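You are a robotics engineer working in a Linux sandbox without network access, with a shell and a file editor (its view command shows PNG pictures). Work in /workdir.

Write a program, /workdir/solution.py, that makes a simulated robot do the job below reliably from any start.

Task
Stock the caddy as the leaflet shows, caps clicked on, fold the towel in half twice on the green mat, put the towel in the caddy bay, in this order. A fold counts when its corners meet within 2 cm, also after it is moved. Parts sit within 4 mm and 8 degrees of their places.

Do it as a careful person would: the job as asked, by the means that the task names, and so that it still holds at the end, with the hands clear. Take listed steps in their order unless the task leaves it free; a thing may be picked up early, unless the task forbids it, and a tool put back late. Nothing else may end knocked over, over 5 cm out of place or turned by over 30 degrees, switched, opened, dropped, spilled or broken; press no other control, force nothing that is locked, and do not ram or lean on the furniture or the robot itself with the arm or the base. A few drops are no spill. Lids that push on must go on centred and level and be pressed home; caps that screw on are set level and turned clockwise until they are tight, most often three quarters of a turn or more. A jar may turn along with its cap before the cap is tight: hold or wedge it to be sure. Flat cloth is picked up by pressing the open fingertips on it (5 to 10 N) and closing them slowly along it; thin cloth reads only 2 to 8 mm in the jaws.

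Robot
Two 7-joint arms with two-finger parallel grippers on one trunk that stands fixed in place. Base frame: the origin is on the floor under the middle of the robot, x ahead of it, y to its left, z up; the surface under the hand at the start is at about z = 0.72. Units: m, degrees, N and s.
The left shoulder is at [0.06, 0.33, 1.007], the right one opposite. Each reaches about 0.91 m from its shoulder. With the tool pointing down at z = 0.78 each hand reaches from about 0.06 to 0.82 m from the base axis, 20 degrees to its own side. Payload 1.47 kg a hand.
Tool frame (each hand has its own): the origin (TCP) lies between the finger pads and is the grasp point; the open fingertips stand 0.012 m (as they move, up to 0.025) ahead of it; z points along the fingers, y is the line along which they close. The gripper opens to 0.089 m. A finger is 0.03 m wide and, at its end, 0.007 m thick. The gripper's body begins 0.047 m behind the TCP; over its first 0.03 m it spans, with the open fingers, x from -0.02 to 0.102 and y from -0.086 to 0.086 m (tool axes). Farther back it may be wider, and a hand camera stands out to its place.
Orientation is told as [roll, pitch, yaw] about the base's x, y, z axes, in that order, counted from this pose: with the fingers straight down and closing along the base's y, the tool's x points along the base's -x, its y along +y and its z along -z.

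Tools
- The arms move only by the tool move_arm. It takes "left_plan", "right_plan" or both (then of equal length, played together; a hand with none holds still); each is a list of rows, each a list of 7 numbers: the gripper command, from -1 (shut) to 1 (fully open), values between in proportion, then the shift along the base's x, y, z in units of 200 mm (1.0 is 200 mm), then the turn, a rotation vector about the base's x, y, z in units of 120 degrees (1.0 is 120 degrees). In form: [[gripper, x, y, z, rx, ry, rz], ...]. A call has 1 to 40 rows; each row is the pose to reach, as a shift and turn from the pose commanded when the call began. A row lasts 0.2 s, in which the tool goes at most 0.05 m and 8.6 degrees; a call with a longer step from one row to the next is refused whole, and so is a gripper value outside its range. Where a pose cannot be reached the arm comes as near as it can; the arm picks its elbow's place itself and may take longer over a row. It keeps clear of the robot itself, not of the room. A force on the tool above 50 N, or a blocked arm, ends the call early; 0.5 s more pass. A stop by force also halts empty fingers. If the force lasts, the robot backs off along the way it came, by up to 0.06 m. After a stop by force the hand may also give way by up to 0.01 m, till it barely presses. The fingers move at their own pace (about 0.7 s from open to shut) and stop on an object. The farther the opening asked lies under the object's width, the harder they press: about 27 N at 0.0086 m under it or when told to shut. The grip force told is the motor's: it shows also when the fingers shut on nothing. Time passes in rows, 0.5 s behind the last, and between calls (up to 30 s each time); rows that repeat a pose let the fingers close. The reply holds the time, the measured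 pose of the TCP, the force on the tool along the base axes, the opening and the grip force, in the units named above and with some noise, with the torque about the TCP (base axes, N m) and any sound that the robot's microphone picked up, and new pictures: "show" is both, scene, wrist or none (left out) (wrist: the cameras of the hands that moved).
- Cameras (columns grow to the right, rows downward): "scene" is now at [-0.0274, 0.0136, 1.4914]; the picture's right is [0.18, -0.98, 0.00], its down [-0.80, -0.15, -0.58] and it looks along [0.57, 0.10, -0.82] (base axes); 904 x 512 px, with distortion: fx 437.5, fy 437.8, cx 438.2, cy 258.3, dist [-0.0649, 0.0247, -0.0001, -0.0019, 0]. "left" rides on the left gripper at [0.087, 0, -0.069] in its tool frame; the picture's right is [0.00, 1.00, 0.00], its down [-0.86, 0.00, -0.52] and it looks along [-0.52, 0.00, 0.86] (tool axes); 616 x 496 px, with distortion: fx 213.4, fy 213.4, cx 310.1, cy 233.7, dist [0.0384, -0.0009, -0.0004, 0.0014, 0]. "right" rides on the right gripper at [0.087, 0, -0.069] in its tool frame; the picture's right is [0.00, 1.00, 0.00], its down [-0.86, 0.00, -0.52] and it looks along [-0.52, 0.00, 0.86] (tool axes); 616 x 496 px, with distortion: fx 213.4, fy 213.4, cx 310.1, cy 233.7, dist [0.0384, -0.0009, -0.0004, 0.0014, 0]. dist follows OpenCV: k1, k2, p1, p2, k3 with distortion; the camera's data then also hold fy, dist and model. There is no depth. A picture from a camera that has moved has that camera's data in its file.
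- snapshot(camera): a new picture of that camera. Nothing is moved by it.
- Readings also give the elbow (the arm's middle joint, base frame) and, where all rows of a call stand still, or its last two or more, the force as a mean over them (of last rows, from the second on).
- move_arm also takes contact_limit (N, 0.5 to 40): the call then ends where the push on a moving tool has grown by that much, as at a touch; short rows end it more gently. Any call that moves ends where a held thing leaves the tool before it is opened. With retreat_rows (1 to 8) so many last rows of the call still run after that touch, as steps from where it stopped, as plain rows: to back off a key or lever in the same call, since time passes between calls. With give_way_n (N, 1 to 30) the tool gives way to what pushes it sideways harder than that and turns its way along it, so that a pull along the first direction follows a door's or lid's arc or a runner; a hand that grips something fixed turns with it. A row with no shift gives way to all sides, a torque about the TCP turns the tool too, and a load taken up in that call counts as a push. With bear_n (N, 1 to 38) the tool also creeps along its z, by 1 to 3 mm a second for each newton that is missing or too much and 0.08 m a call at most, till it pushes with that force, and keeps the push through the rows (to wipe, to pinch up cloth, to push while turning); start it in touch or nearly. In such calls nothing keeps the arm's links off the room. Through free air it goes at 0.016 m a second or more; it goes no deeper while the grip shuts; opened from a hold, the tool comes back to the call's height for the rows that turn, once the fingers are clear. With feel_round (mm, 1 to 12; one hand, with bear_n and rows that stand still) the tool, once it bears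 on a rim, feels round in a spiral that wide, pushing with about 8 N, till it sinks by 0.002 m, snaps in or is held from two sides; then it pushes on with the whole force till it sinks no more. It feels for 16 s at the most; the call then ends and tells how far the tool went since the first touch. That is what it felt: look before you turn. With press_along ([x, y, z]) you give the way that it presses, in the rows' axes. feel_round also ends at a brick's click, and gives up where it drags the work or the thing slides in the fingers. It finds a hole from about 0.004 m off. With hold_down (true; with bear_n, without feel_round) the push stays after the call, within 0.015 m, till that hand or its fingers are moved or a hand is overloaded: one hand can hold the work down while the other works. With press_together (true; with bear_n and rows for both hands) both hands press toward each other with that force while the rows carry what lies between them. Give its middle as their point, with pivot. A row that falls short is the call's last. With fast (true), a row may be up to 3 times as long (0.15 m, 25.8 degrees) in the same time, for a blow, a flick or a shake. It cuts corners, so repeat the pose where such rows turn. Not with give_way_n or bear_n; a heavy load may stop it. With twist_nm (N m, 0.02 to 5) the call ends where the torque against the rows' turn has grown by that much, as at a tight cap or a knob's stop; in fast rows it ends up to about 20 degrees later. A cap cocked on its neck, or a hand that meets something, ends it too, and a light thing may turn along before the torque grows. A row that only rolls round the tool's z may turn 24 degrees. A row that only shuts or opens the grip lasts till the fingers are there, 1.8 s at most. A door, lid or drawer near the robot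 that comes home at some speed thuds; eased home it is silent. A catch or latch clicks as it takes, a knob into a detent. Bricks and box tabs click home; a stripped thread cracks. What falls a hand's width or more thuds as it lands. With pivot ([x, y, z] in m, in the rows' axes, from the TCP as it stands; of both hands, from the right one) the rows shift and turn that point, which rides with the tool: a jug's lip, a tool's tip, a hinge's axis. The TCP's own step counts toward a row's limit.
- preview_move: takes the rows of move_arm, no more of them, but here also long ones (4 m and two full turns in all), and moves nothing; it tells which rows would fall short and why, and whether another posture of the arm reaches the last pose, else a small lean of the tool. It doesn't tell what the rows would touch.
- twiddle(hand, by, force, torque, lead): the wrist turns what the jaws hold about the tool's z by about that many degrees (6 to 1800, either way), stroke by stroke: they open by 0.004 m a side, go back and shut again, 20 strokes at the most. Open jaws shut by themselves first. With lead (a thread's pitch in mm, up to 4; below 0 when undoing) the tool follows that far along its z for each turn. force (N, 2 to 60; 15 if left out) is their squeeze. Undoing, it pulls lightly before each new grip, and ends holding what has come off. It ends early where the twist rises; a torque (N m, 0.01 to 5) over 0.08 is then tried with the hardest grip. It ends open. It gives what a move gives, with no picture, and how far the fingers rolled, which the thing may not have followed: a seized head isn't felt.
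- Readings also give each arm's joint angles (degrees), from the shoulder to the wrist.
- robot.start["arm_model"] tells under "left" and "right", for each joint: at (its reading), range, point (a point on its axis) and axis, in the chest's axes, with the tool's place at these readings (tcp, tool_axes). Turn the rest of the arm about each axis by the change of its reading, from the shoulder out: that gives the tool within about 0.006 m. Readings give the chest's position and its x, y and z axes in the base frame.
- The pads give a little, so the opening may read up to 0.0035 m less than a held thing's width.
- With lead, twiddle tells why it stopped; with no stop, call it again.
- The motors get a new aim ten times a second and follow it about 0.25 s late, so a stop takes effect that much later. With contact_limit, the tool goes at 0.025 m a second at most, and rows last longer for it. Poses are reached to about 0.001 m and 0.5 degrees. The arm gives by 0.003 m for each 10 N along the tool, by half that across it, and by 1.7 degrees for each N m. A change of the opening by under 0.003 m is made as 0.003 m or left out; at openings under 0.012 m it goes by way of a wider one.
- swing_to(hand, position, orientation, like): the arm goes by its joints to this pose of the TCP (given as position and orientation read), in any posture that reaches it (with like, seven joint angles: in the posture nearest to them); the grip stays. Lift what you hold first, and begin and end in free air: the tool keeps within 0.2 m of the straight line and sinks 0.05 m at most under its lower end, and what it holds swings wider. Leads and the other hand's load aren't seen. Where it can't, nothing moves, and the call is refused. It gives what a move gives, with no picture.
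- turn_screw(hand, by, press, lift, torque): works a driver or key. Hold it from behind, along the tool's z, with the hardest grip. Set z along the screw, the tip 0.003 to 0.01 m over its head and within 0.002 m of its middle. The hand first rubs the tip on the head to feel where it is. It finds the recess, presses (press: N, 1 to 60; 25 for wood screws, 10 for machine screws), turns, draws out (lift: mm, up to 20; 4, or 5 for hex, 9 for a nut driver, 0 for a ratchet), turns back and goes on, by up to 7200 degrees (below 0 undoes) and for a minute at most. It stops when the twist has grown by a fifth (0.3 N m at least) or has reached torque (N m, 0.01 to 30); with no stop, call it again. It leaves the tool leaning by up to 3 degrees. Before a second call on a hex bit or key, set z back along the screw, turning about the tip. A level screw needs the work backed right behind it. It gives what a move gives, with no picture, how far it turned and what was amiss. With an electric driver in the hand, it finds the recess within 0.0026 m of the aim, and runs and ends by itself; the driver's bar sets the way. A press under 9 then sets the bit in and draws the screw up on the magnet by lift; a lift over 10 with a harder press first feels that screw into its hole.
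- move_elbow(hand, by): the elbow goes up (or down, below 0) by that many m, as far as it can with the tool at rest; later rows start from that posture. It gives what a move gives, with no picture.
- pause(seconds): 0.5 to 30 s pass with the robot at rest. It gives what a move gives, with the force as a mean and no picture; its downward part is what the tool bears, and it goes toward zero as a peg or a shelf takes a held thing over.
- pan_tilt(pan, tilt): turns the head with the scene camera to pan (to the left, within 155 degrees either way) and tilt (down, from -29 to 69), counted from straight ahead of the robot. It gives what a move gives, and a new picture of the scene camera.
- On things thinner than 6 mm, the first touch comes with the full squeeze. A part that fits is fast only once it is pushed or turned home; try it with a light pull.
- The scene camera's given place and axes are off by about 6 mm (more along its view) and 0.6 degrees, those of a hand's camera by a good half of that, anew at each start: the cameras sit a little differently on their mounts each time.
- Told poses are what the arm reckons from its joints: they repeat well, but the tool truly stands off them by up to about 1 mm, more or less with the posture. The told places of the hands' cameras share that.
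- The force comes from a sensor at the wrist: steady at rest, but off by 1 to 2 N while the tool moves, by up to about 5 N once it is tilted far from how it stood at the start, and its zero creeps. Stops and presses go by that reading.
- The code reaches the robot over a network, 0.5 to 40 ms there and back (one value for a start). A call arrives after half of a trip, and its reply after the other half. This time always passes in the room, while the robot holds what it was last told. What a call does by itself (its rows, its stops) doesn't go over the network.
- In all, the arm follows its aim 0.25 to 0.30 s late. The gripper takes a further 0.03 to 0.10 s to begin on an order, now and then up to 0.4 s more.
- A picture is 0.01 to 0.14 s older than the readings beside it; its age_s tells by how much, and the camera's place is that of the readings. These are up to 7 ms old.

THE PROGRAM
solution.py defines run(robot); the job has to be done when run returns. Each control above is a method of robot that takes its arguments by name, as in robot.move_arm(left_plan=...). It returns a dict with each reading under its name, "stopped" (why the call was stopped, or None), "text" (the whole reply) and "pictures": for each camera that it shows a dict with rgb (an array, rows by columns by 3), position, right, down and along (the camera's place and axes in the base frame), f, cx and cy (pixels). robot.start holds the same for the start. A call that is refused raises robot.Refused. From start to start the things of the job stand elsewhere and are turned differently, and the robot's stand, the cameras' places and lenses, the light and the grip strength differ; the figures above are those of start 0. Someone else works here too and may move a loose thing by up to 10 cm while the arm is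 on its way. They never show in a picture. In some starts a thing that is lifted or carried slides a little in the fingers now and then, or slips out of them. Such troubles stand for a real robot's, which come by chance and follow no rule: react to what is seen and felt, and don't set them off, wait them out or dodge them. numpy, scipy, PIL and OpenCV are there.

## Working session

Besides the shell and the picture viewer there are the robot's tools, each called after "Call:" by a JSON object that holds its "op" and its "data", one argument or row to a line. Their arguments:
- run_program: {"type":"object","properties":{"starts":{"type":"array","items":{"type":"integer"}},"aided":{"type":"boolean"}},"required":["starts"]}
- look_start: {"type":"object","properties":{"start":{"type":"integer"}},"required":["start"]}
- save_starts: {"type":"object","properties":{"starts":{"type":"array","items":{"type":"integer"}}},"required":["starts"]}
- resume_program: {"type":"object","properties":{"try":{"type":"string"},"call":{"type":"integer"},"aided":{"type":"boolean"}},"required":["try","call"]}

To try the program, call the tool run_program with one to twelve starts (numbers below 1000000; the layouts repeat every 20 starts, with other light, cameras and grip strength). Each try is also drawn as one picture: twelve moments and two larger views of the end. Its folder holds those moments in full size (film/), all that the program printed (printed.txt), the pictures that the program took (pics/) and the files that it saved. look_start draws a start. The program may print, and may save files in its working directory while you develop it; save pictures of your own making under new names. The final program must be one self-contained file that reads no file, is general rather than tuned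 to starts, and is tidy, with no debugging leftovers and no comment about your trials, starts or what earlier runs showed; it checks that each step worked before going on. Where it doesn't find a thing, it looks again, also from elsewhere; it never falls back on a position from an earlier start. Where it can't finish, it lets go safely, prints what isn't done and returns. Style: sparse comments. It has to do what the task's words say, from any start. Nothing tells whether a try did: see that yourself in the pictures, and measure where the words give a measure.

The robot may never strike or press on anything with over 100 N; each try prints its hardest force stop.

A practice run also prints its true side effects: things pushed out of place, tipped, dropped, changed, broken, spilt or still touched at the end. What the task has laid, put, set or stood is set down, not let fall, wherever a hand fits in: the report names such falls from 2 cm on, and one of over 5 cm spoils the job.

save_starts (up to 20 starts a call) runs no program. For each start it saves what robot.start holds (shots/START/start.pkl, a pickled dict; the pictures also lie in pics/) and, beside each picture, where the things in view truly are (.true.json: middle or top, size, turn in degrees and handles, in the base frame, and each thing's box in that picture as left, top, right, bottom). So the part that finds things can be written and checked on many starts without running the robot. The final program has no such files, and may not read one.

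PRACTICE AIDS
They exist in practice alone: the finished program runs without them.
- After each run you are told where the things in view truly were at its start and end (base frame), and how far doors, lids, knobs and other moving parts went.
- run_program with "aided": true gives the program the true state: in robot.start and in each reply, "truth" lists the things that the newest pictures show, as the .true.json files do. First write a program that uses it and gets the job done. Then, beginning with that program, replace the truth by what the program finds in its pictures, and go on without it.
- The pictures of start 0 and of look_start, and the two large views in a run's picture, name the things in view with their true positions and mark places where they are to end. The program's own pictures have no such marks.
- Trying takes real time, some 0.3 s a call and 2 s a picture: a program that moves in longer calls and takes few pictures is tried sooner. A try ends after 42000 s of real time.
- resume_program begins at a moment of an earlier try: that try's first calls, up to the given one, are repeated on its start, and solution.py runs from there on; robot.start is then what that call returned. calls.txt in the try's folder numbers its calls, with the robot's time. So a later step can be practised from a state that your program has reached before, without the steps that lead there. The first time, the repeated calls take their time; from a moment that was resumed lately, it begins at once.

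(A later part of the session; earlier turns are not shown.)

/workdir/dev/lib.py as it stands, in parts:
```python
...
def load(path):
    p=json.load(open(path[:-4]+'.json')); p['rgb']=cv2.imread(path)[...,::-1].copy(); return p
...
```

Call:
{"op": "run_program", "data": {
  "starts": [101,102,103,104,106,109,112,117],
  "aided": true
}}

```text
start 101: the program ran to its end; ended at 324 s after 246 calls; force stops 0; side effects: none; picture: runs/016_start101/film.png
truly, at the start (base frame, m): cleaning caddy middle [0.688, -0.146, 0.738], turned -92.0 degrees; air duster can middle [0.489, 0.053, 0.8], turned -48.0 degrees; wipes pot middle [0.478, -0.197, 0.761], turned 5.0 degrees; blue spray bottle middle [0.466, -0.106, 0.772], turned 170.0 degrees; green spray bottle middle [0.515, -0.035, 0.772], turned 105.0 degrees; swab tube middle [0.454, -0.033, 0.759], turned -104.0 degrees; keyboard brush middle [0.376, -0.101, 0.76], turned -109.0 degrees; label remover bottle middle [0.381, 0.051, 0.757], turned -56.0 degrees; blue spray cap middle [0.405, -0.231, 0.733], turned 77.0 degrees; green spray cap middle [0.384, -0.161, 0.733], turned -41.0 degrees; red spray cap middle [0.402, -0.306, 0.733], turned -13.0 degrees; teal pot lid middle [0.52, -0.3, 0.728], turned -87.0 degrees; towel middle [0.614, 0.317, 0.738], its own corners [[0.626, 0.364, 0.723], [0.71, 0.255, 0.723], [0.718, 0.245, 0.723], [0.47, 0.278, 0.723]], 31% lying open; green mat top [0.61, 0.3, 0.722], turned -90.0 degrees; caddy bay top [0.69, -0.076, 0.725], turned -92.0 degrees
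truly, at the end (base frame, m): cleaning caddy middle [0.688, -0.146, 0.738], turned -92.0 degrees; air duster can middle [0.758, -0.218, 0.805], turned -48.0 degrees; wipes pot middle [0.754, -0.289, 0.766], turned 3.0 degrees; blue spray bottle middle [0.685, -0.216, 0.777], turned 168.0 degrees; green spray bottle middle [0.683, -0.285, 0.777], turned 101.0 degrees; swab tube middle [0.616, -0.201, 0.764], turned -104.0 degrees; keyboard brush middle [0.614, -0.247, 0.765], turned -110.0 degrees; label remover bottle middle [0.613, -0.293, 0.762], turned -56.0 degrees; blue spray cap middle [0.685, -0.216, 0.821], turned 78.0 degrees; green spray cap middle [0.683, -0.285, 0.821], turned -59.0 degrees; red spray cap middle [0.758, -0.218, 0.878], turned -8.0 degrees; teal pot lid middle [0.754, -0.289, 0.804], turned -71.0 degrees; towel middle [0.614, 0.317, 0.738], its own corners [[0.626, 0.364, 0.723], [0.71, 0.255, 0.723], [0.718, 0.245, 0.723], [0.47, 0.278, 0.723]], 31% lying open; green mat top [0.61, 0.3, 0.722], turned -90.0 degrees; caddy bay top [0.69, -0.077, 0.725], turned -92.0 degrees

start 102: the program ran to its end; ended at 333 s after 250 calls; force stops 0; side effects: none; picture: runs/016_start102/film.png
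truly, at the start (base frame, m): cleaning caddy middle [0.645, -0.17, 0.738], turned -88.0 degrees; air duster can middle [0.42, 0.004, 0.8], turned -12.0 degrees; wipes pot middle [0.436, -0.22, 0.761], turned 5.0 degrees; blue spray bottle middle [0.393, -0.152, 0.772], turned -2.0 degrees; green spray bottle middle [0.479, -0.127, 0.772], turned -2.0 degrees; swab tube middle [0.351, -0.301, 0.759], turned 92.0 degrees; keyboard brush middle [0.384, -0.356, 0.76], turned -135.0 degrees; label remover bottle middle [0.39, -0.065, 0.757], turned 38.0 degrees; blue spray cap middle [0.34, -0.101, 0.733], turned 177.0 degrees; green spray cap middle [0.37, -0.242, 0.733], turned -146.0 degrees; red spray cap middle [0.327, -0.353, 0.733], turned -12.0 degrees; teal pot lid middle [0.472, -0.326, 0.728], turned -70.0 degrees; towel middle [0.505, 0.295, 0.74], its own corners [[0.535, 0.346, 0.723], [0.598, 0.261, 0.76], [0.581, 0.204, 0.723], [0.371, 0.29, 0.723]], 30% lying open; green mat top [0.56, 0.25, 0.722], turned -90.0 degrees; caddy bay top [0.643, -0.1, 0.725], turned -88.0 degrees
truly, at the end (base frame, m): cleaning caddy middle [0.644, -0.17, 0.738], turned -88.0 degrees; air duster can middle [0.719, -0.236, 0.805], turned -12.0 degrees; wipes pot middle [0.72, -0.306, 0.766], turned 4.0 degrees; blue spray bottle middle [0.647, -0.238, 0.777], turned -2.0 degrees; green spray bottle middle [0.649, -0.309, 0.777], turned -3.0 degrees; swab tube middle [0.575, -0.229, 0.764], turned 92.0 degrees; keyboard brush middle [0.578, -0.275, 0.765], turned -135.0 degrees; label remover bottle middle [0.579, -0.322, 0.762], turned 38.0 degrees; blue spray cap middle [0.647, -0.238, 0.821], turned 178.0 degrees; green spray cap middle [0.649, -0.309, 0.821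], turned -147.0 degrees; red spray cap middle [0.719, -0.236, 0.878], turned -30.0 degrees; teal pot lid middle [0.72, -0.306, 0.804], turned -47.0 degrees; towel middle [0.505, 0.295, 0.74], its own corners [[0.535, 0.346, 0.723], [0.598, 0.261, 0.76], [0.581, 0.204, 0.723], [0.371, 0.29, 0.723]], 30% lying open; green mat top [0.56, 0.25, 0.722], turned -90.0 degrees; caddy bay top [0.642, -0.1, 0.725], turned -88.0 degrees

start 103: the program ran to its end; ended at 325 s after 245 calls; force stops 0; side effects: none; picture: runs/016_start103/film.png
truly, at the start (base frame, m): cleaning caddy middle [0.641, -0.196, 0.738], turned -93.0 degrees; air duster can middle [0.468, -0.001, 0.8], turned 73.0 degrees; wipes pot middle [0.439, -0.258, 0.761], turned 18.0 degrees; blue spray bottle middle [0.473, -0.161, 0.772], turned -34.0 degrees; green spray bottle middle [0.407, -0.075, 0.772], turned 11.0 degrees; swab tube middle [0.347, -0.109, 0.759], turned -91.0 degrees; keyboard brush middle [0.395, -0.354, 0.76], turned -154.0 degrees; label remover bottle middle [0.465, -0.101, 0.757], turned 14.0 degrees; blue spray cap middle [0.333, -0.241, 0.733], turned 173.0 degrees; green spray cap middle [0.455, -0.341, 0.733], turned 17.0 degrees; red spray cap middle [0.407, -0.164, 0.733], turned -59.0 degrees; teal pot lid middle [0.332, -0.345, 0.728], turned -174.0 degrees; towel middle [0.565, 0.224, 0.74], its own corners [[0.59, 0.273, 0.723], [0.652, 0.198, 0.754], [0.633, 0.128, 0.723], [0.428, 0.217, 0.723]], 29% lying open; green mat top [0.56, 0.25, 0.722], turned -90.0 degrees; caddy bay top [0.645, -0.126, 0.725], turned -93.0 degrees
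truly, at the end (base frame, m): cleaning caddy middle [0.641, -0.196, 0.738], turned -93.0 degrees; air duster can middle [0.468, -0.001, 0.8], turned 73.0 degrees; wipes pot middle [0.704, -0.339, 0.766], turned 18.0 degrees; blue spray bottle middle [0.638, -0.264, 0.777], turned -34.0 degrees; green spray bottle middle [0.634, -0.335, 0.777], turned 11.0 degrees; swab tube middle [0.567, -0.249, 0.764], turned -91.0 degrees; keyboard brush middle [0.566, -0.295, 0.765], turned -154.0 degrees; label remover bottle middle [0.563, -0.34, 0.762], turned 14.0 degrees; blue spray cap middle [0.638, -0.264, 0.821], turned 173.0 degrees; green spray cap middle [0.634, -0.335, 0.821], turned 18.0 degrees; red spray cap middle [0.708, -0.269, 0.738], turned -57.0 degrees; teal pot lid middle [0.704, -0.339, 0.804], turned -159.0 degrees; towel middle [0.565, 0.224, 0.74], its own corners [[0.59, 0.273, 0.723], [0.652, 0.198, 0.754], [0.633, 0.128, 0.723], [0.428, 0.217, 0.723]], 29% lying open; green mat top [0.56, 0.25, 0.722], turned -90.0 degrees; caddy bay top [0.645, -0.126, 0.725], turned -93.0 degrees

start 104: the program ran to its end; ended at 320 s after 245 calls; force stops 0; side effects: none; picture: runs/016_start104/film.png
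truly, at the start (base frame, m): cleaning caddy middle [0.712, -0.107, 0.738], turned -90.0 degrees; air duster can middle [0.504, 0.025, 0.8], turned -10.0 degrees; wipes pot middle [0.51, -0.196, 0.761], turned 1.0 degrees; blue spray bottle middle [0.426, -0.161, 0.772], turned 122.0 degrees; green spray bottle middle [0.491, -0.116, 0.772], turned -172.0 degrees; swab tube middle [0.429, 0.027, 0.759], turned 146.0 degrees; keyboard brush middle [0.558, -0.055, 0.76], turned -102.0 degrees; label remover bottle middle [0.433, -0.075, 0.757], turned -59.0 degrees; blue spray cap middle [0.378, 0.045, 0.733], turned -86.0 degrees; green spray cap middle [0.376, -0.075, 0.733], turned 171.0 degrees; red spray cap middle [0.404, -0.221, 0.733], turned 87.0 degrees; teal pot lid middle [0.417, -0.298, 0.728], turned -109.0 degrees; towel middle [0.621, 0.333, 0.74], its own corners [[0.655, 0.371, 0.723], [0.702, 0.286, 0.728], [0.678, 0.247, 0.726], [0.483, 0.344, 0.723]], 30% lying open; green mat top [0.61, 0.3, 0.722], turned -90.0 degrees; caddy bay top [0.712, -0.037, 0.725], turned -90.0 degrees
truly, at the end (base frame, m): cleaning caddy middle [0.712, -0.108, 0.738], turned -90.0 degrees; air duster can middle [0.785, -0.176, 0.805], turned -10.0 degrees; wipes pot middle [0.785, -0.246, 0.766], turned 9.0 degrees; blue spray bottle middle [0.713, -0.176, 0.777], turned 122.0 degrees; green spray bottle middle [0.714, -0.247, 0.777], turned -172.0 degrees; swab tube middle [0.642, -0.166, 0.764], turned 146.0 degrees; keyboard brush middle [0.642, -0.212, 0.765], turned -102.0 degrees; label remover bottle middle [0.644, -0.258, 0.762], turned -59.0 degrees; blue spray cap middle [0.713, -0.176, 0.821], turned -88.0 degrees; green spray cap middle [0.714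, -0.247, 0.821], turned 172.0 degrees; red spray cap middle [0.785, -0.176, 0.878], turned 73.0 degrees; teal pot lid middle [0.785, -0.246, 0.804], turned -114.0 degrees; towel middle [0.621, 0.333, 0.74], its own corners [[0.655, 0.371, 0.723], [0.702, 0.286, 0.728], [0.678, 0.247, 0.726], [0.483, 0.344, 0.723]], 30% lying open; green mat top [0.61, 0.3, 0.722], turned -90.0 degrees; caddy bay top [0.712, -0.038, 0.725], turned -90.0 degrees

start 106: the program ran to its end; ended at 70 s after 47 calls; force stops 0; side effects: none; picture: runs/016_start106/film.png
truly, at the start (base frame, m): cleaning caddy middle [0.735, -0.253, 0.738], turned -86.0 degrees; air duster can middle [0.465, -0.09, 0.8], turned 73.0 degrees; wipes pot middle [0.559, -0.374, 0.761], turned -7.0 degrees; blue spray bottle middle [0.554, -0.262, 0.772], turned -156.0 degrees; green spray bottle middle [0.55, -0.121, 0.772], turned -168.0 degrees; swab tube middle [0.481, -0.354, 0.759], turned -14.0 degrees; keyboard brush middle [0.423, -0.185, 0.76], turned -38.0 degrees; label remover bottle middle [0.487, -0.176, 0.757], turned -178.0 degrees; blue spray cap middle [0.555, -0.185, 0.733], turned 131.0 degrees; green spray cap middle [0.489, -0.267, 0.733], turned -48.0 degrees; red spray cap middle [0.447, -0.414, 0.733], turned -52.0 degrees; teal pot lid middle [0.557, -0.458, 0.728], turned -10.0 degrees; towel middle [0.629, 0.098, 0.74], its own corners [[0.65, 0.141, 0.723], [0.716, 0.068, 0.752], [0.704, 0.002, 0.723], [0.507, 0.107, 0.723]], 29% lying open; green mat top [0.66, 0.15, 0.722], turned -90.0 degrees; caddy bay top [0.73, -0.183, 0.725], turned -86.0 degrees
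truly, at the end (base frame, m): cleaning caddy middle [0.735, -0.253, 0.738], turned -86.0 degrees; air duster can middle [0.53, 0.035, 0.749], turned 157.0 degrees; wipes pot middle [0.816, -0.387, 0.766], turned -7.0 degrees; blue spray bottle middle [0.554, -0.262, 0.772], turned -156.0 degrees; green spray bottle middle [0.55, -0.121, 0.772], turned -168.0 degrees; swab tube middle [0.481, -0.354, 0.759], turned -14.0 degrees; keyboard brush middle [0.423, -0.185, 0.76], turned -38.0 degrees; label remover bottle middle [0.487, -0.176, 0.757], turned -178.0 degrees; blue spray cap middle [0.555, -0.185, 0.733], turned 131.0 degrees; green spray cap middle [0.489, -0.267, 0.733], turned -48.0 degrees; red spray cap middle [0.447, -0.414, 0.733], turned -52.0 degrees; teal pot lid middle [0.557, -0.458, 0.728], turned -10.0 degrees; towel middle [0.629, 0.098, 0.74], its own corners [[0.65, 0.141, 0.723], [0.716, 0.068, 0.752], [0.704, 0.002, 0.723], [0.506, 0.107, 0.723]], 29% lying open; green mat top [0.66, 0.15, 0.722], turned -90.0 degrees; caddy bay top [0.729, -0.183, 0.725], turned -86.0 degrees
FAILED lost can

start 109: the program ran to its end; ended at 321 s after 246 calls; force stops 0; side effects: none; picture: runs/016_start109/film.png
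truly, at the start (base frame, m): cleaning caddy middle [0.631, -0.169, 0.738], turned 88.0 degrees; air duster can middle [0.461, 0.017, 0.8], turned -13.0 degrees; wipes pot middle [0.429, -0.263, 0.761], turned 1.0 degrees; blue spray bottle middle [0.391, -0.149, 0.772], turned -78.0 degrees; green spray bottle middle [0.466, -0.053, 0.772], turned -83.0 degrees; swab tube middle [0.394, -0.005, 0.759], turned -16.0 degrees; keyboard brush middle [0.354, -0.305, 0.76], turned -98.0 degrees; label remover bottle middle [0.354, -0.091, 0.757], turned -143.0 degrees; blue spray cap middle [0.481, -0.135, 0.733], turned 1.0 degrees; green spray cap middle [0.336, -0.21, 0.733], turned 55.0 degrees; red spray cap middle [0.321, -0.372, 0.733], turned -138.0 degrees; teal pot lid middle [0.445, -0.343, 0.728], turned -147.0 degrees; towel middle [0.544, 0.229, 0.745], its own corners [[0.581, 0.255, 0.723], [0.578, 0.144, 0.744], [0.582, 0.116, 0.725], [0.492, 0.307, 0.79]], 21% lying open; caddy bay top [0.629, -0.239, 0.725], turned 88.0 degrees
truly, at the end (base frame, m): cleaning caddy middle [0.631, -0.169, 0.738], turned 88.0 degrees; air duster can middle [0.563, -0.098, 0.805], turned -14.0 degrees; wipes pot middle [0.563, -0.029, 0.766], turned 1.0 degrees; blue spray bottle middle [0.634, -0.1, 0.777], turned -78.0 degrees; green spray bottle middle [0.637, -0.03, 0.777], turned -85.0 degrees; swab tube middle [0.703, -0.114, 0.764], turned -16.0 degrees; keyboard brush middle [0.704, -0.068, 0.765], turned -99.0 degrees; label remover bottle middle [0.707, -0.022, 0.762], turned -143.0 degrees; blue spray cap middle [0.634, -0.1, 0.821], turned 0.0 degrees; green spray cap middle [0.637, -0.03, 0.821], turned 56.0 degrees; red spray cap middle [0.563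, -0.098, 0.878], turned -138.0 degrees; teal pot lid middle [0.563, -0.029, 0.804], turned -147.0 degrees; towel middle [0.544, 0.229, 0.745], its own corners [[0.581, 0.255, 0.723], [0.578, 0.144, 0.744], [0.582, 0.116, 0.725], [0.492, 0.307, 0.79]], 21% lying open; caddy bay top [0.629, -0.239, 0.725], turned 88.0 degrees

start 112: the program ran to its end; ended at 335 s after 262 calls; force stops 0; side effects: none; picture: runs/016_start112/film.png
truly, at the start (base frame, m): cleaning caddy middle [0.65, -0.2, 0.738], turned -85.0 degrees; air duster can middle [0.464, -0.005, 0.8], turned -154.0 degrees; wipes pot middle [0.425, -0.223, 0.761], turned -12.0 degrees; blue spray bottle middle [0.443, -0.156, 0.772], turned -9.0 degrees; green spray bottle middle [0.48, -0.083, 0.772], turned -9.0 degrees; swab tube middle [0.375, -0.118, 0.759], turned -109.0 degrees; keyboard brush middle [0.33, -0.292, 0.76], turned 82.0 degrees; label remover bottle middle [0.333, 0.013, 0.757], turned -9.0 degrees; blue spray cap middle [0.346, -0.228, 0.733], turned -134.0 degrees; green spray cap middle [0.454, -0.383, 0.733], turned -100.0 degrees; red spray cap middle [0.364, -0.357, 0.733], turned 141.0 degrees; teal pot lid middle [0.44, -0.325, 0.728], turned -91.0 degrees; towel middle [0.57, 0.203, 0.74], its own corners [[0.581, 0.252, 0.723], [0.667, 0.16, 0.742], [0.664, 0.137, 0.735], [0.424, 0.193, 0.723]], 31% lying open; green mat top [0.56, 0.25, 0.722], turned -90.0 degrees; caddy bay top [0.644, -0.13, 0.725], turned -85.0 degrees
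truly, at the end (base frame, m): cleaning caddy middle [0.65, -0.2, 0.738], turned -85.0 degrees; air duster can middle [0.727, -0.262, 0.805], turned -156.0 degrees; wipes pot middle [0.732, -0.331, 0.766], turned -12.0 degrees; blue spray bottle middle [0.656, -0.268, 0.777], turned -9.0 degrees; green spray bottle middle [0.662, -0.338, 0.777], turned -8.0 degrees; swab tube middle [0.375, -0.118, 0.759], turned -109.0 degrees; keyboard brush middle [0.589, -0.309, 0.765], turned 82.0 degrees; label remover bottle middle [0.593, -0.353, 0.762], turned -10.0 degrees; blue spray cap middle [0.656, -0.268, 0.821], turned -134.0 degrees; green spray cap middle [0.662, -0.338, 0.821], turned -99.0 degrees; red spray cap middle [0.727, -0.262, 0.878], turned 112.0 degrees; teal pot lid middle [0.732, -0.331, 0.804], turned -61.0 degrees; towel middle [0.57, 0.203, 0.74], its own corners [[0.581, 0.252, 0.723], [0.667, 0.16, 0.742], [0.664, 0.137, 0.735], [0.424, 0.193, 0.723]], 31% lying open; green mat top [0.56, 0.25, 0.722], turned -90.0 degrees; caddy bay top [0.644, -0.13, 0.725], turned -85.0 degrees

start 117: the program ran to its end; ended at 299 s after 230 calls; force stops 0; side effects: none; picture: runs/016_start117/film.png
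truly, at the start (base frame, m): cleaning caddy middle [0.645, -0.307, 0.738], turned -89.0 degrees; air duster can middle [0.463, -0.149, 0.8], turned -7.0 degrees; wipes pot middle [0.468, -0.441, 0.761], turned -11.0 degrees; blue spray bottle middle [0.362, -0.391, 0.772], turned -86.0 degrees; green spray bottle middle [0.481, -0.323, 0.772], turned 175.0 degrees; swab tube middle [0.335, -0.276, 0.759], turned -61.0 degrees; keyboard brush middle [0.399, -0.442, 0.76], turned 94.0 degrees; label remover bottle middle [0.469, -0.215, 0.757], turned 117.0 degrees; blue spray cap middle [0.431, -0.516, 0.733], turned 69.0 degrees; green spray cap middle [0.359, -0.176, 0.733], turned -107.0 degrees; red spray cap middle [0.407, -0.326, 0.733], turned -163.0 degrees; teal pot lid middle [0.335, -0.48, 0.728], turned -79.0 degrees; towel middle [0.571, 0.037, 0.741], its own corners [[0.601, 0.079, 0.723], [0.619, -0.039, 0.736], [0.638, -0.053, 0.723], [0.43, 0.056, 0.723]], 30% lying open; green mat top [0.56, 0.1, 0.722], turned -90.0 degrees; caddy bay top [0.644, -0.237, 0.725], turned -89.0 degrees
truly, at the end (base frame, m): cleaning caddy middle [0.645, -0.307, 0.738], turned -89.0 degrees; air duster can middle [0.72, -0.375, 0.805], turned -7.0 degrees; wipes pot middle [0.721, -0.446, 0.766], turned -12.0 degrees; blue spray bottle middle [0.647, -0.376, 0.777], turned -81.0 degrees; green spray bottle middle [0.649, -0.447, 0.777], turned 175.0 degrees; swab tube middle [0.576, -0.367, 0.764], turned -61.0 degrees; keyboard brush middle [0.578, -0.413, 0.765], turned 94.0 degrees; label remover bottle middle [0.579, -0.458, 0.762], turned 116.0 degrees; blue spray cap middle [0.647, -0.376, 0.821], turned 69.0 degrees; green spray cap middle [0.649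, -0.447, 0.821], turned -114.0 degrees; red spray cap middle [0.72, -0.375, 0.878], turned -179.0 degrees; teal pot lid middle [0.721, -0.446, 0.804], turned -83.0 degrees; towel middle [0.571, 0.037, 0.741], its own corners [[0.601, 0.079, 0.723], [0.619, -0.039, 0.736], [0.638, -0.053, 0.723], [0.43, 0.056, 0.723]], 30% lying open; green mat top [0.56, 0.1, 0.722], turned -90.0 degrees; caddy bay top [0.644, -0.237, 0.725], turned -89.0 degrees
```

```bash
cd /workdir; for d in runs/016*; do echo "== $d $(grep -c SNAPPED $d/log.txt) snapped"; grep -E "##|!!|NO SNAP|found|shut|press" $d/log.txt | cut -c1-230; done
```

```text
== runs/016_start101 4 snapped
 found can [-0.1 2.3 0.5 tilt 0] 0.45
  ## MOVED pot [0.478, -0.197, 0.761] -> [0.489, -0.249, 0.761] tilt 0 yaw 5.0 3.0 between 30.4 36.3
 found can [0.7 0.3 0.5 tilt 0] 0.42
 found remover [1.5 -2.7 0.5 tilt 0] 0.74
 found lid [-0.5 -3.3 0.5 tilt 0] 0.78
   press 0 -135
   press 10 -165
   press 0 -165
   press 0 -165
== runs/016_start102 4 snapped
 found can [-1.8 4.2 0.5 tilt 0] 0.57
  ## MOVED lid [0.472, -0.326, 0.728] -> [0.489, -0.26, 0.728] tilt 0 yaw -70.0 -76.0 between 69.8 72.9
  ## MOVED lid [0.489, -0.26, 0.728] -> [0.492, -0.25, 0.728] tilt 0 yaw -76.0 -76.0 between 72.9 75.3
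   press 0 -135
   !! 117.7 ["right hand out of reach, approached as far as the arm can: row 14 (row 14: the arm would meet the robot's body; short by 0.007 m and 0.0 degrees)"] [[-173, 32, 155, 179, -7, 21, -40]]
   !! 119.6 ["right hand out of reach, approached as far as the arm can: row 1 (row 1: the arm would meet the robot's body; short by 0.014 m and 0.0 degrees)"] [[-174, 31, 156, 179, -4, 18, -42]]
   press 0 -165
   press 0 -165
   press 0 -165
== runs/016_start103 3 snapped
 found can [-1.6 4.7 0.5 tilt 0] 0.45
 found swab tube [-3.0 1.1 0.0 tilt 0] 0.7
 found red cap [-0.6 -0.1 0.5 tilt 0] 0.48
 found can [-2.0 2.7 0.5 tilt 0] 0.46
 found green bottle [-2.2 1.5 0.0 tilt 0] 0.44
 found swab tube [-2.8 0.9 0.0 tilt 0] 0.72
 found red cap [-0.6 -0.5 0.5 tilt 0] 0.47
 found can [-2.2 3.1 0.5 tilt 0] 0.38
 found green bottle [-1.8 1.1 0.0 tilt 0] 0.4
 found swab tube [-2.8 0.9 0.0 tilt 0] 0.59
 found red cap [-0.6 -0.3 0.5 tilt 0] 0.49
 found can [-2.0 2.7 0.5 tilt 0] 0.41
 found green bottle [-2.0 1.1 0.0 tilt 0] 0.46
 found swab tube [-2.6 0.7 0.0 tilt 0] 0.69
 found red cap [-0.4 -0.5 0.5 tilt 0] 0.48
   press 0 -135
   !! 146.0 ['heard: thud'] [[-134, -39, 130, 94, 38, 48, -17]]
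   press 0 -180
  NO SNAP
   press 0 -165
   press 0 -165
== runs/016_start104 4 snapped
 found can [-2.5 2.7 0.5 tilt 0] 0.53
 found blue bottle [1.3 -2.9 0.0 tilt 0] 0.55
 found swab tube [-4.1 0.5 0.0 tilt 0] 0.72
 found red cap [3.3 -1.3 0.5 tilt 0] 0.66
 found blue cap [-9.3 2.5 0.5 tilt 0] 0.38
   press 10 -135
   press 20 -165
   press 0 -165
   press 0 -165
== runs/016_start106 0 snapped
   !! 67.5 ['heard: thud', 'stopped in row 6 (right hand): the held thing left the tool; the commanded pose is now the measured one'] [[-11, -6, 31, 136, 1, 19, 5]]
== runs/016_start109 4 snapped
 found can [-0.8 3.6 0.5 tilt 0] 0.51
 found swab tube [-2.2 3.2 0.0 tilt 0] 0.75
  ## MOVED lid [0.445, -0.343, 0.728] -> [0.457, -0.285, 0.728] tilt 0 yaw -147.0 -147.0 between 70.3 73.4
  ## MOVED lid [0.457, -0.285, 0.728] -> [0.461, -0.27, 0.728] tilt 0 yaw -147.0 -147.0 between 73.4 75.8
 found remover [-3.2 0.6 0.5 tilt 0] 0.73
 found swab tube [-2.8 3.8 0.0 tilt 0] 0.76
 found blue cap [-0.2 2.6 0.5 tilt 0] 0.73
   press 0 -135
   press 0 -165
   press 0 -165
   press 0 -195
== runs/016_start112 4 snapped
 found can [-2.4 6.5 0.5 tilt 0] 0.47
 found swab tube [-3.4 1.3 0.0 tilt 0] 0.67
 found red cap [4.0 0.3 0.5 tilt 0] 0.69
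  ## MOVED lid [0.44, -0.325, 0.728] -> [0.484, -0.311, 0.728] tilt 0 yaw -91.0 -91.0 between 67.6 70.9
  ## MOVED lid [0.484, -0.311, 0.728] -> [0.5, -0.305, 0.728] tilt 0 yaw -91.0 -91.0 between 70.9 73.5
 found green bottle [-0.4 2.7 0.0 tilt 0] 0.54
 found remover [-2.8 0.3 0.5 tilt 0] 0.71
 found swab tube [-3.2 1.1 0.0 tilt 0] 0.6
 found red cap [4.0 -0.1 0.5 tilt 0] 0.71
   press 0 -135
   press 0 -165
   press 0 -165
   press 0 -165
 found swab tube [-3.0 1.5 0.0 tilt 0] 0.54
 found swab tube [-2.6 0.9 0.0 tilt 0] 0.49
 found swab tube [-3.4 1.1 0.0 tilt 0] 0.53
== runs/016_start117 4 snapped
 found lid [-1.8 -4.2 0.5 tilt 0] 0.73
 found green cap [-0.8 -0.8 0.5 tilt 0] 0.41
   press 0 -165
   press 0 -165
   press 0 -165
```

```bash
cd /workdir; grep -h "held" runs/016*/log.txt | grep -v '!!' | awk '{gsub(/\[/,"");gsub(/\]/,""); if ($2*$2+$3*$3+$4*$4>4 || $6>1) print}'; echo; tail -8 runs/016_start106/log.txt | cut -c1-200; grep -A1 "plan can" runs/016_start103/log.txt | tail -2;  grep -A1 "plan swab" runs/016_start112/log.txt | tail -2; grep -h hover runs/016*/log.txt | awk '{gsub(/\[/,"");gsub(/\]/,""); if ($2*$2+$3*$3>5 || $7<0.4 || $8<0.55) printf "%s %s q%s l%s | ",$2,$3,$7,$8}'; echo; grep -A9 "press 20" runs/016_start104/log.txt; grep -h -B1 SNAPPED runs/016*/log.txt | grep push | awk '{print $(NF-1)}' | tr '\n' ' '; tail -12 runs/016_start106/calls.txt | cut -c1-150
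```

```text
  held 2.4 1.0 0.5 tilt 0 0.049 23.5
  held 2.2 2.1 2.2 tilt 0 0.0502 23.5
  held 0.7 -2.0 -3.9 tilt 1 0.027 19.2
  held 1.2 -1.8 0.4 tilt 0 0.0365 22.7
  held 1.3 -1.1 -1.2 tilt 0 0.0262 23.7
  held 2.5 1.0 1.2 tilt 0 0.027 19.6
  held -2.0 -0.1 -0.4 tilt 0 0.0516 17.8
  held 239.7 -267.8 61.3 tilt 0 0.0616 0.1
  held 1.9 1.8 0.1 tilt 0 0.0493 26.8
  held 32.2 -187.9 176.8 tilt 90 0.0423 0.1
  held -0.9 -0.2 3.2 tilt 0 0.0364 17.5
  held 1.4 -0.4 -2.1 tilt 2 0.026 22.5
  held -0.8 1.8 -1.2 tilt 0 0.028 17.7
  held 1.0 2.3 0.5 tilt 0 0.0492 20.7
  held -2.0 0.7 -0.2 tilt 0 0.0512 27.5
  held -0.7 1.9 0.1 tilt 0 0.0248 27.1
  held 209.1 -142.9 61.2 tilt 0 0.0384 0.1

  held [1.8 0.0 0.5 tilt 0] 0.05 22.2
   foot over seat [0.9 0.4 0.6]
  placed [0.3 0.3 0.0 tilt 0] seen [0.3 1.1 0.0 tilt 0] 0.68 0.87 54.9
plan can pitch 30 foot [-0.054  0.     0.104] -165 -165 [0.011 0.011] high 0.844
  hover [-0.3 -0.2 0.5 tilt 0] 0.42 0.91 58.5
  down [0.5 0.2 0.5 tilt 0] 0.41 0.76
   !! 67.5 ['heard: thud', 'stopped in row 6 (right hand): the held thing left the tool; the commanded pose is now the measured one'] [[-11, -6, 31, 136, 1, 19, 5]]
  held [32.2 -187.9 176.8 tilt 90] 0.0423 0.1
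plan can pitch 0 foot [0.    0.    0.125] -165 -165 [0.011 0.011] high 0.844
  hover [-1.6 -0.3 0.5 tilt 0] 0.35 0.35 76.5
plan swab tube pitch 15 foot [-0.015  0.     0.069] -240 -240 [0.011 0.011] high 0.854
  hover [-1.2 0.9 0.0 tilt 0] 0.29 0.62 314.5
-18.7 47.1 q0.19 l-0.01 | 1.3 -2.1 q0.51 l0.55 | -2.7 -0.9 q0.51 l0.55 | -1.0 0.8 q0.38 l0.47 | -9.2 -62.2 q0.06 l0.0 | -1.0 0.4 q0.32 l0.74 | -0.2 -0.1 q0.37 l0.59 | -1.0 0.1 q0.35 l0.38 | -1.2 0.3 q0.36 l0.38 | -1.6 -0.3 q0.35 l0.35 | -0.4 0.1 q0.48 l0.42 | 0.2 0.2 q0.46 l0.5 | -19.6 -60.6 q0.05 l-0.05 | 0.8 2.1 q0.37 l0.64 | -1.6 0.5 q0.38 l0.93 | -34.6 -20.3 q0.1 l0.05 | -0.4 0.1 q0.52 l0.49 | -0.6 0.1 q0.29 l0.62 | -0.8 0.5 q0.29 l0.62 | -1.2 0.9 q0.29 l0.62 | 0.2 -0.6 q0.43 l0.44 | 
   press 20 -165
    push [-0.1  0.1 -0.1] [ 0.3 -0.4  3.9] 0
    push [ 0.4  0.1 -0.2] [-0.8 -0.6  6.4] 0
    push [ 1.1  0.4 -0.4] [-1.3 -0.8  9.2] 0
    push [ 0.   0.1 -0.5] [ 0.5 -0.4 11.7] 0
    push [ 0.7  0.2 -0.8] [-0.7 -0.9 14.4] 0
    push [ 0.6  0.3 -0.9] [-1.2 -0.6 16.4] 0
    push [ 0.5  0.2 -1. ] [-1.  -0.5 19.6] 0
    push [ 0.7  0.1 -1.1] [-1.   0.1 21. ] 0
    push [-0.1 -0.1 -1.8] [-1.  -0.5 24.2] 1
20.5] 26.2] 21.7] 17.2] 20.9] 13.5] 18.5] 18.6] 17.6] 24.4] 15.4] 16.7] 24.2] 27.2] 14.1] 24.3] 23.8] 24.5] 21.7] 19.2] 16.9] 19.7] 18.8] 16.8] 25.1] 21.4] 36 54.9 s move_arm
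37 55.0 s snapshot
38 58.5 s move_arm
39 58.5 s snapshot
40 59.4 s move_arm
41 63.6 s move_arm
42 63.6 s snapshot
43 65.6 s move_arm
44 67.5 s move_arm
45 67.5 s snapshot
46 69.5 s swing_to
47 69.5 s snapshot
```

View /workdir/runs/016_start106/film.png

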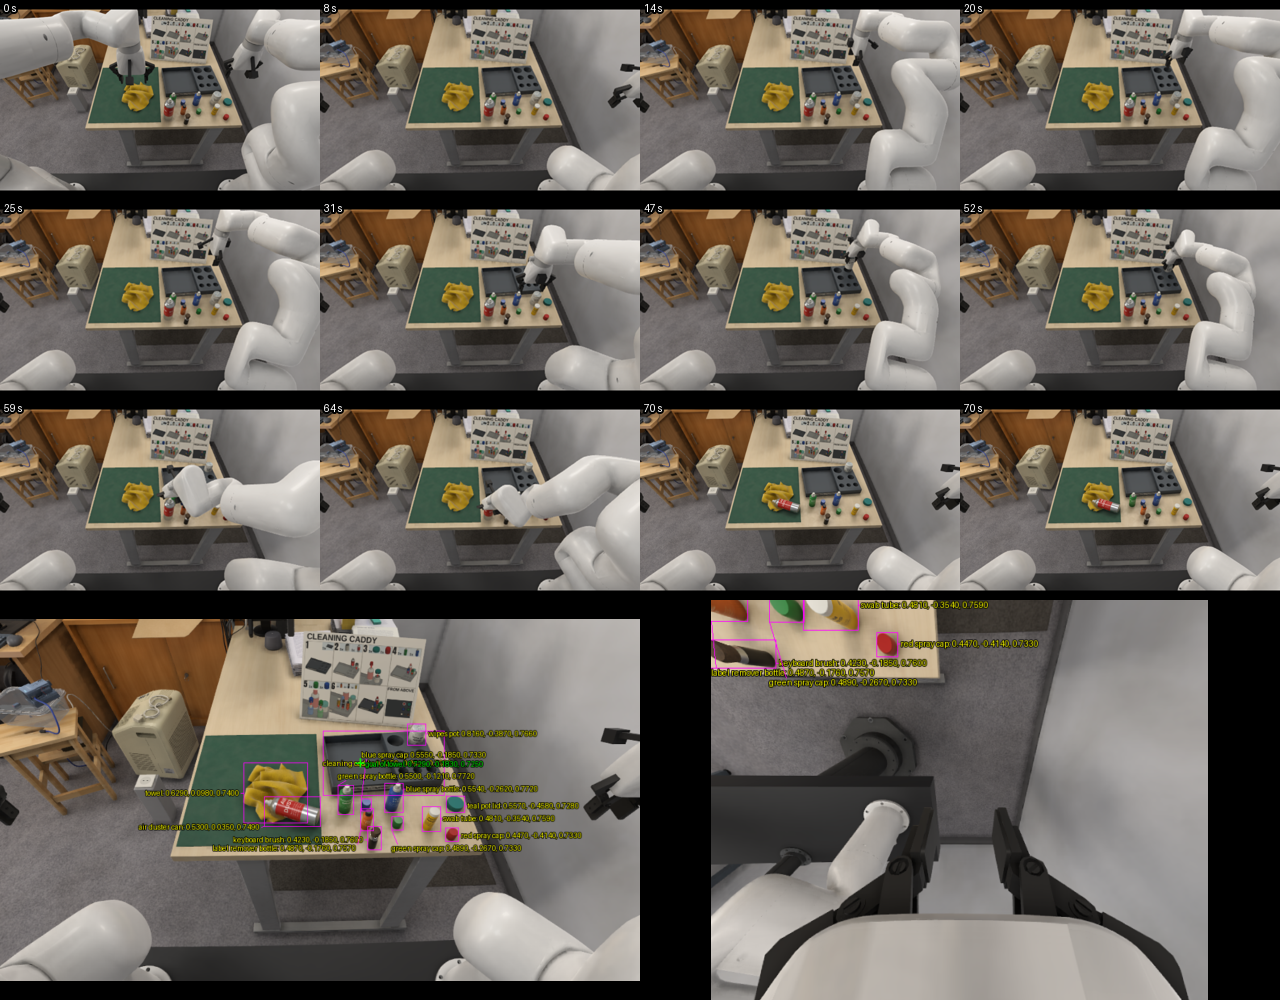

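```bash
cd /workdir; grep -h "foot over seat" runs/016*/log.txt | tr -d '[]' | awk '{printf "%s ", $6}'; echo; python3 - <<'EOF'
import pickle,glob,cv2,numpy as np,os
ims=[]
for d in ['runs/016_start104']:
    S=pickle.load(open(d+'/shots.pkl','rb')); P=[f for f in sorted(glob.glob(d+'/pics/*.png')) if not os.path.basename(f).startswith('000_')]
    for i in range(len(S)-2):
        if S[i]['gap'] and S[i-1]['gap'] and S[i]['gap']<S[i-1]['gap']-0.007 and abs(S[i+1]['gap']-S[i]['gap']-0.006)<0.003:
            ims.append(cv2.imread(P[i])[130:450,170:450])
while len(ims)%4: ims.append(ims[0]*0)
cv2.imwrite('tmp/a.png',np.vstack([np.hstack(ims[k:k+4]) for k in range(0,len(ims),4)]))
EOF
```

```text
0.8 1. 2.8 -3.6 27.5 28.3 -0.1 10.5 0.5 1.1 -0. 0. -0.4 0.9 0.2 0.3 -0.4 0.8 0.3 -0.5 -0.4 0.4 0. -3.8 0.9 -4.4 0.2 -0.4 1. 0.7 -0.1 -0.2 -0.1 27.5 0.3 1.3 0.1 -0.7 0.3 0.6 0.4 -0.5 -0.1 -0.1 0.6 -0.3 0.5 0.8 0.3 4. 0. 0.9 -0.8 -0.1 0.3 28.1 0.5 27.9 0.2 0.7 -0.2 0. 0.8 0.6 -0.5 0.4 -3.9 0.2 -1.3 2. 0.3 0.2 0.1 0.4 0.3 -0.3 0.2 -0.3 
```

View /workdir/tmp/a.png

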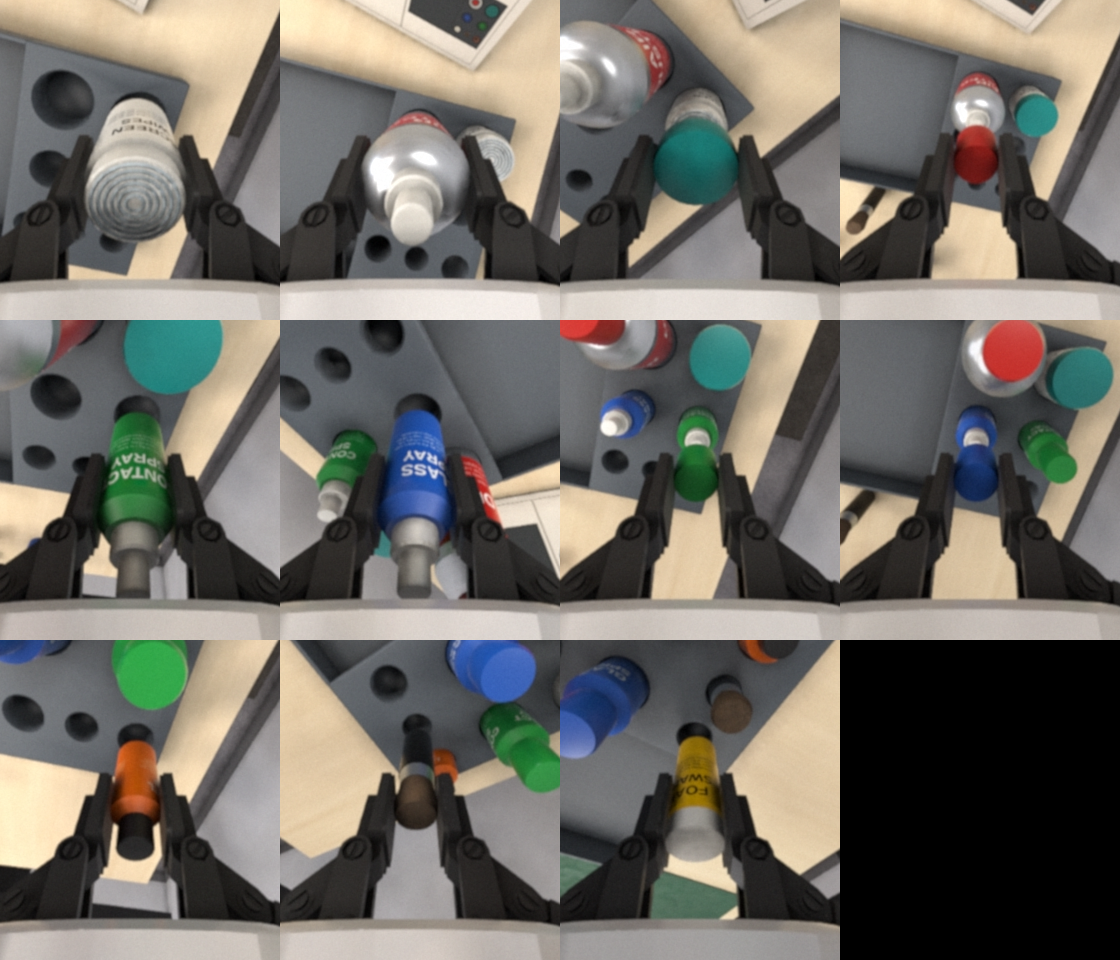

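```bash
cd /workdir; grep -B4 -A1 -E "foot over seat.* (2[0-9]|1[0-9]|4|-4|-3)\.[0-9]? *\]" runs/016*/log.txt | grep -v -E "hover|down|push" | sed 's/runs.016_start//;s/log.txt//' | cut -c1-120
```

```text
101/-plan red cap pitch 15 foot [-0.007  0.     0.041] -165 -165 [0.011  0.0089] high 0.906
101/-  held [0.7 -2.0 -3.9 tilt 1] 0.027 19.2
101/:   foot over seat [ 0.  -0.4 -3.6]
--
101/-plan green bottle pitch 0 foot [0.    0.    0.067] -180 -180 [0.011 0.011] high 0.912
101/-  held [1.2 -1.8 0.4 tilt 0] 0.0365 22.7
101/:   foot over seat [ 0.1  0.5 27.5]
101/-  placed [1.4 -0.9 0.0 tilt 0] seen [1.0 -2.3 0.0 tilt 0] 0.57 0.82 174.4
101/-plan blue bottle pitch 0 foot [0.    0.    0.067] -30 -30 [0.011 0.011] high 0.912
101/-  held [-1.2 -1.1 -0.8 tilt 0] 0.0369 23.4
101/:   foot over seat [-0.7 -0.6 28.3]
101/-  placed [-0.4 0.3 0.0 tilt 0] seen [-2.6 -1.5 0.0 tilt 0] 0.59 0.81 196.0
--
101/-plan blue cap pitch 15 foot [-0.007  0.     0.041] -165 -165 [0.011  0.0085] high 0.912
101/-  held [2.5 1.0 1.2 tilt 0] 0.027 19.6
101/:   foot over seat [ 0.5  0.  10.5]
--
103/- found green bottle [-2.0 1.1 0.0 tilt 0] 0.46
103/- found swab tube [-2.6 0.7 0.0 tilt 0] 0.69
103/- found red cap [-0.4 -0.5 0.5 tilt 0] 0.48
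103/-  held [239.7 -267.8 61.3 tilt 0] 0.0616 0.1
103/:   foot over seat [-0.3 -0.2 -3.8]
103/-  placed [240.2 -266.8 5.5 tilt 0] seen [236.8 -267.8 5.5 tilt 0] 0.27 0.03 95.6
--
103/-plan red cap pitch 15 foot [-0.007  0.     0.041] -180 -180 [0.011  0.0089] high 0.906
103/-  held [-0.6 0.7 0.1 tilt 0] 0.0268 21.7
103/:   foot over seat [-0.2 -0.4 -4.4]
--
104/-plan pot pitch 15 foot [-0.014  0.     0.065] -165 -165 [0.011 0.011] high 0.844
104/-  held [0.2 0.1 -0.6 tilt 0] 0.0493 28.0
104/:   foot over seat [-0.2 -0.4 27.5]
104/-  placed [1.1 0.6 0.0 tilt 0] seen [0.1 -1.0 0.0 tilt 0] 0.6 0.82 50.6
--
109/-plan green bottle pitch 0 foot [0.    0.    0.067] -165 -165 [0.011 0.011] high 0.912
109/-  held [-0.9 -0.2 3.2 tilt 0] 0.0364 17.5
109/:   foot over seat [0.1 0.2 4. ]
109/-  placed [-0.5 -0.1 0.0 tilt 0] seen [0.5 0.5 0.0 tilt 0] 0.56 0.82 168.9
--
109/-plan swab tube pitch 0 foot [0.    0.    0.067] -240 -240 [0.011 0.011] high 0.912
109/-  held [-0.8 1.8 -1.2 tilt 0] 0.028 17.7
109/:   foot over seat [-0.3  0.  28.1]
109/-  placed [0.8 -0.0 0.0 tilt 0] seen [0.6 0.8 0.0 tilt 0] 0.61 0.79 317.8
--
112/-plan can pitch 30 foot [-0.054  0.     0.104] -165 -165 [0.011 0.011] high 0.844
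112/-  held [-2.0 0.7 -0.2 tilt 0] 0.0512 27.5
112/:   foot over seat [-1.1 -1.  27.9]
112/-  placed [-0.3 3.0 -0.5 tilt 0] seen [0.5 0.6 -0.5 tilt 0] 0.54 0.9 67.6
--
112/-plan swab tube pitch 15 foot [-0.015  0.     0.069] -240 -240 [0.011 0.011] high 0.854
112/- found swab tube [-3.4 1.1 0.0 tilt 0] 0.53
112/-  held [209.1 -142.9 61.2 tilt 0] 0.0384 0.1
112/:   foot over seat [-0.5  0.7 -3.9]
112/-  placed [209.1 -143.0 5.0 tilt 0] seen [211.7 -146.6 5.0 tilt 0] 0.31 -0.01 331.9
```

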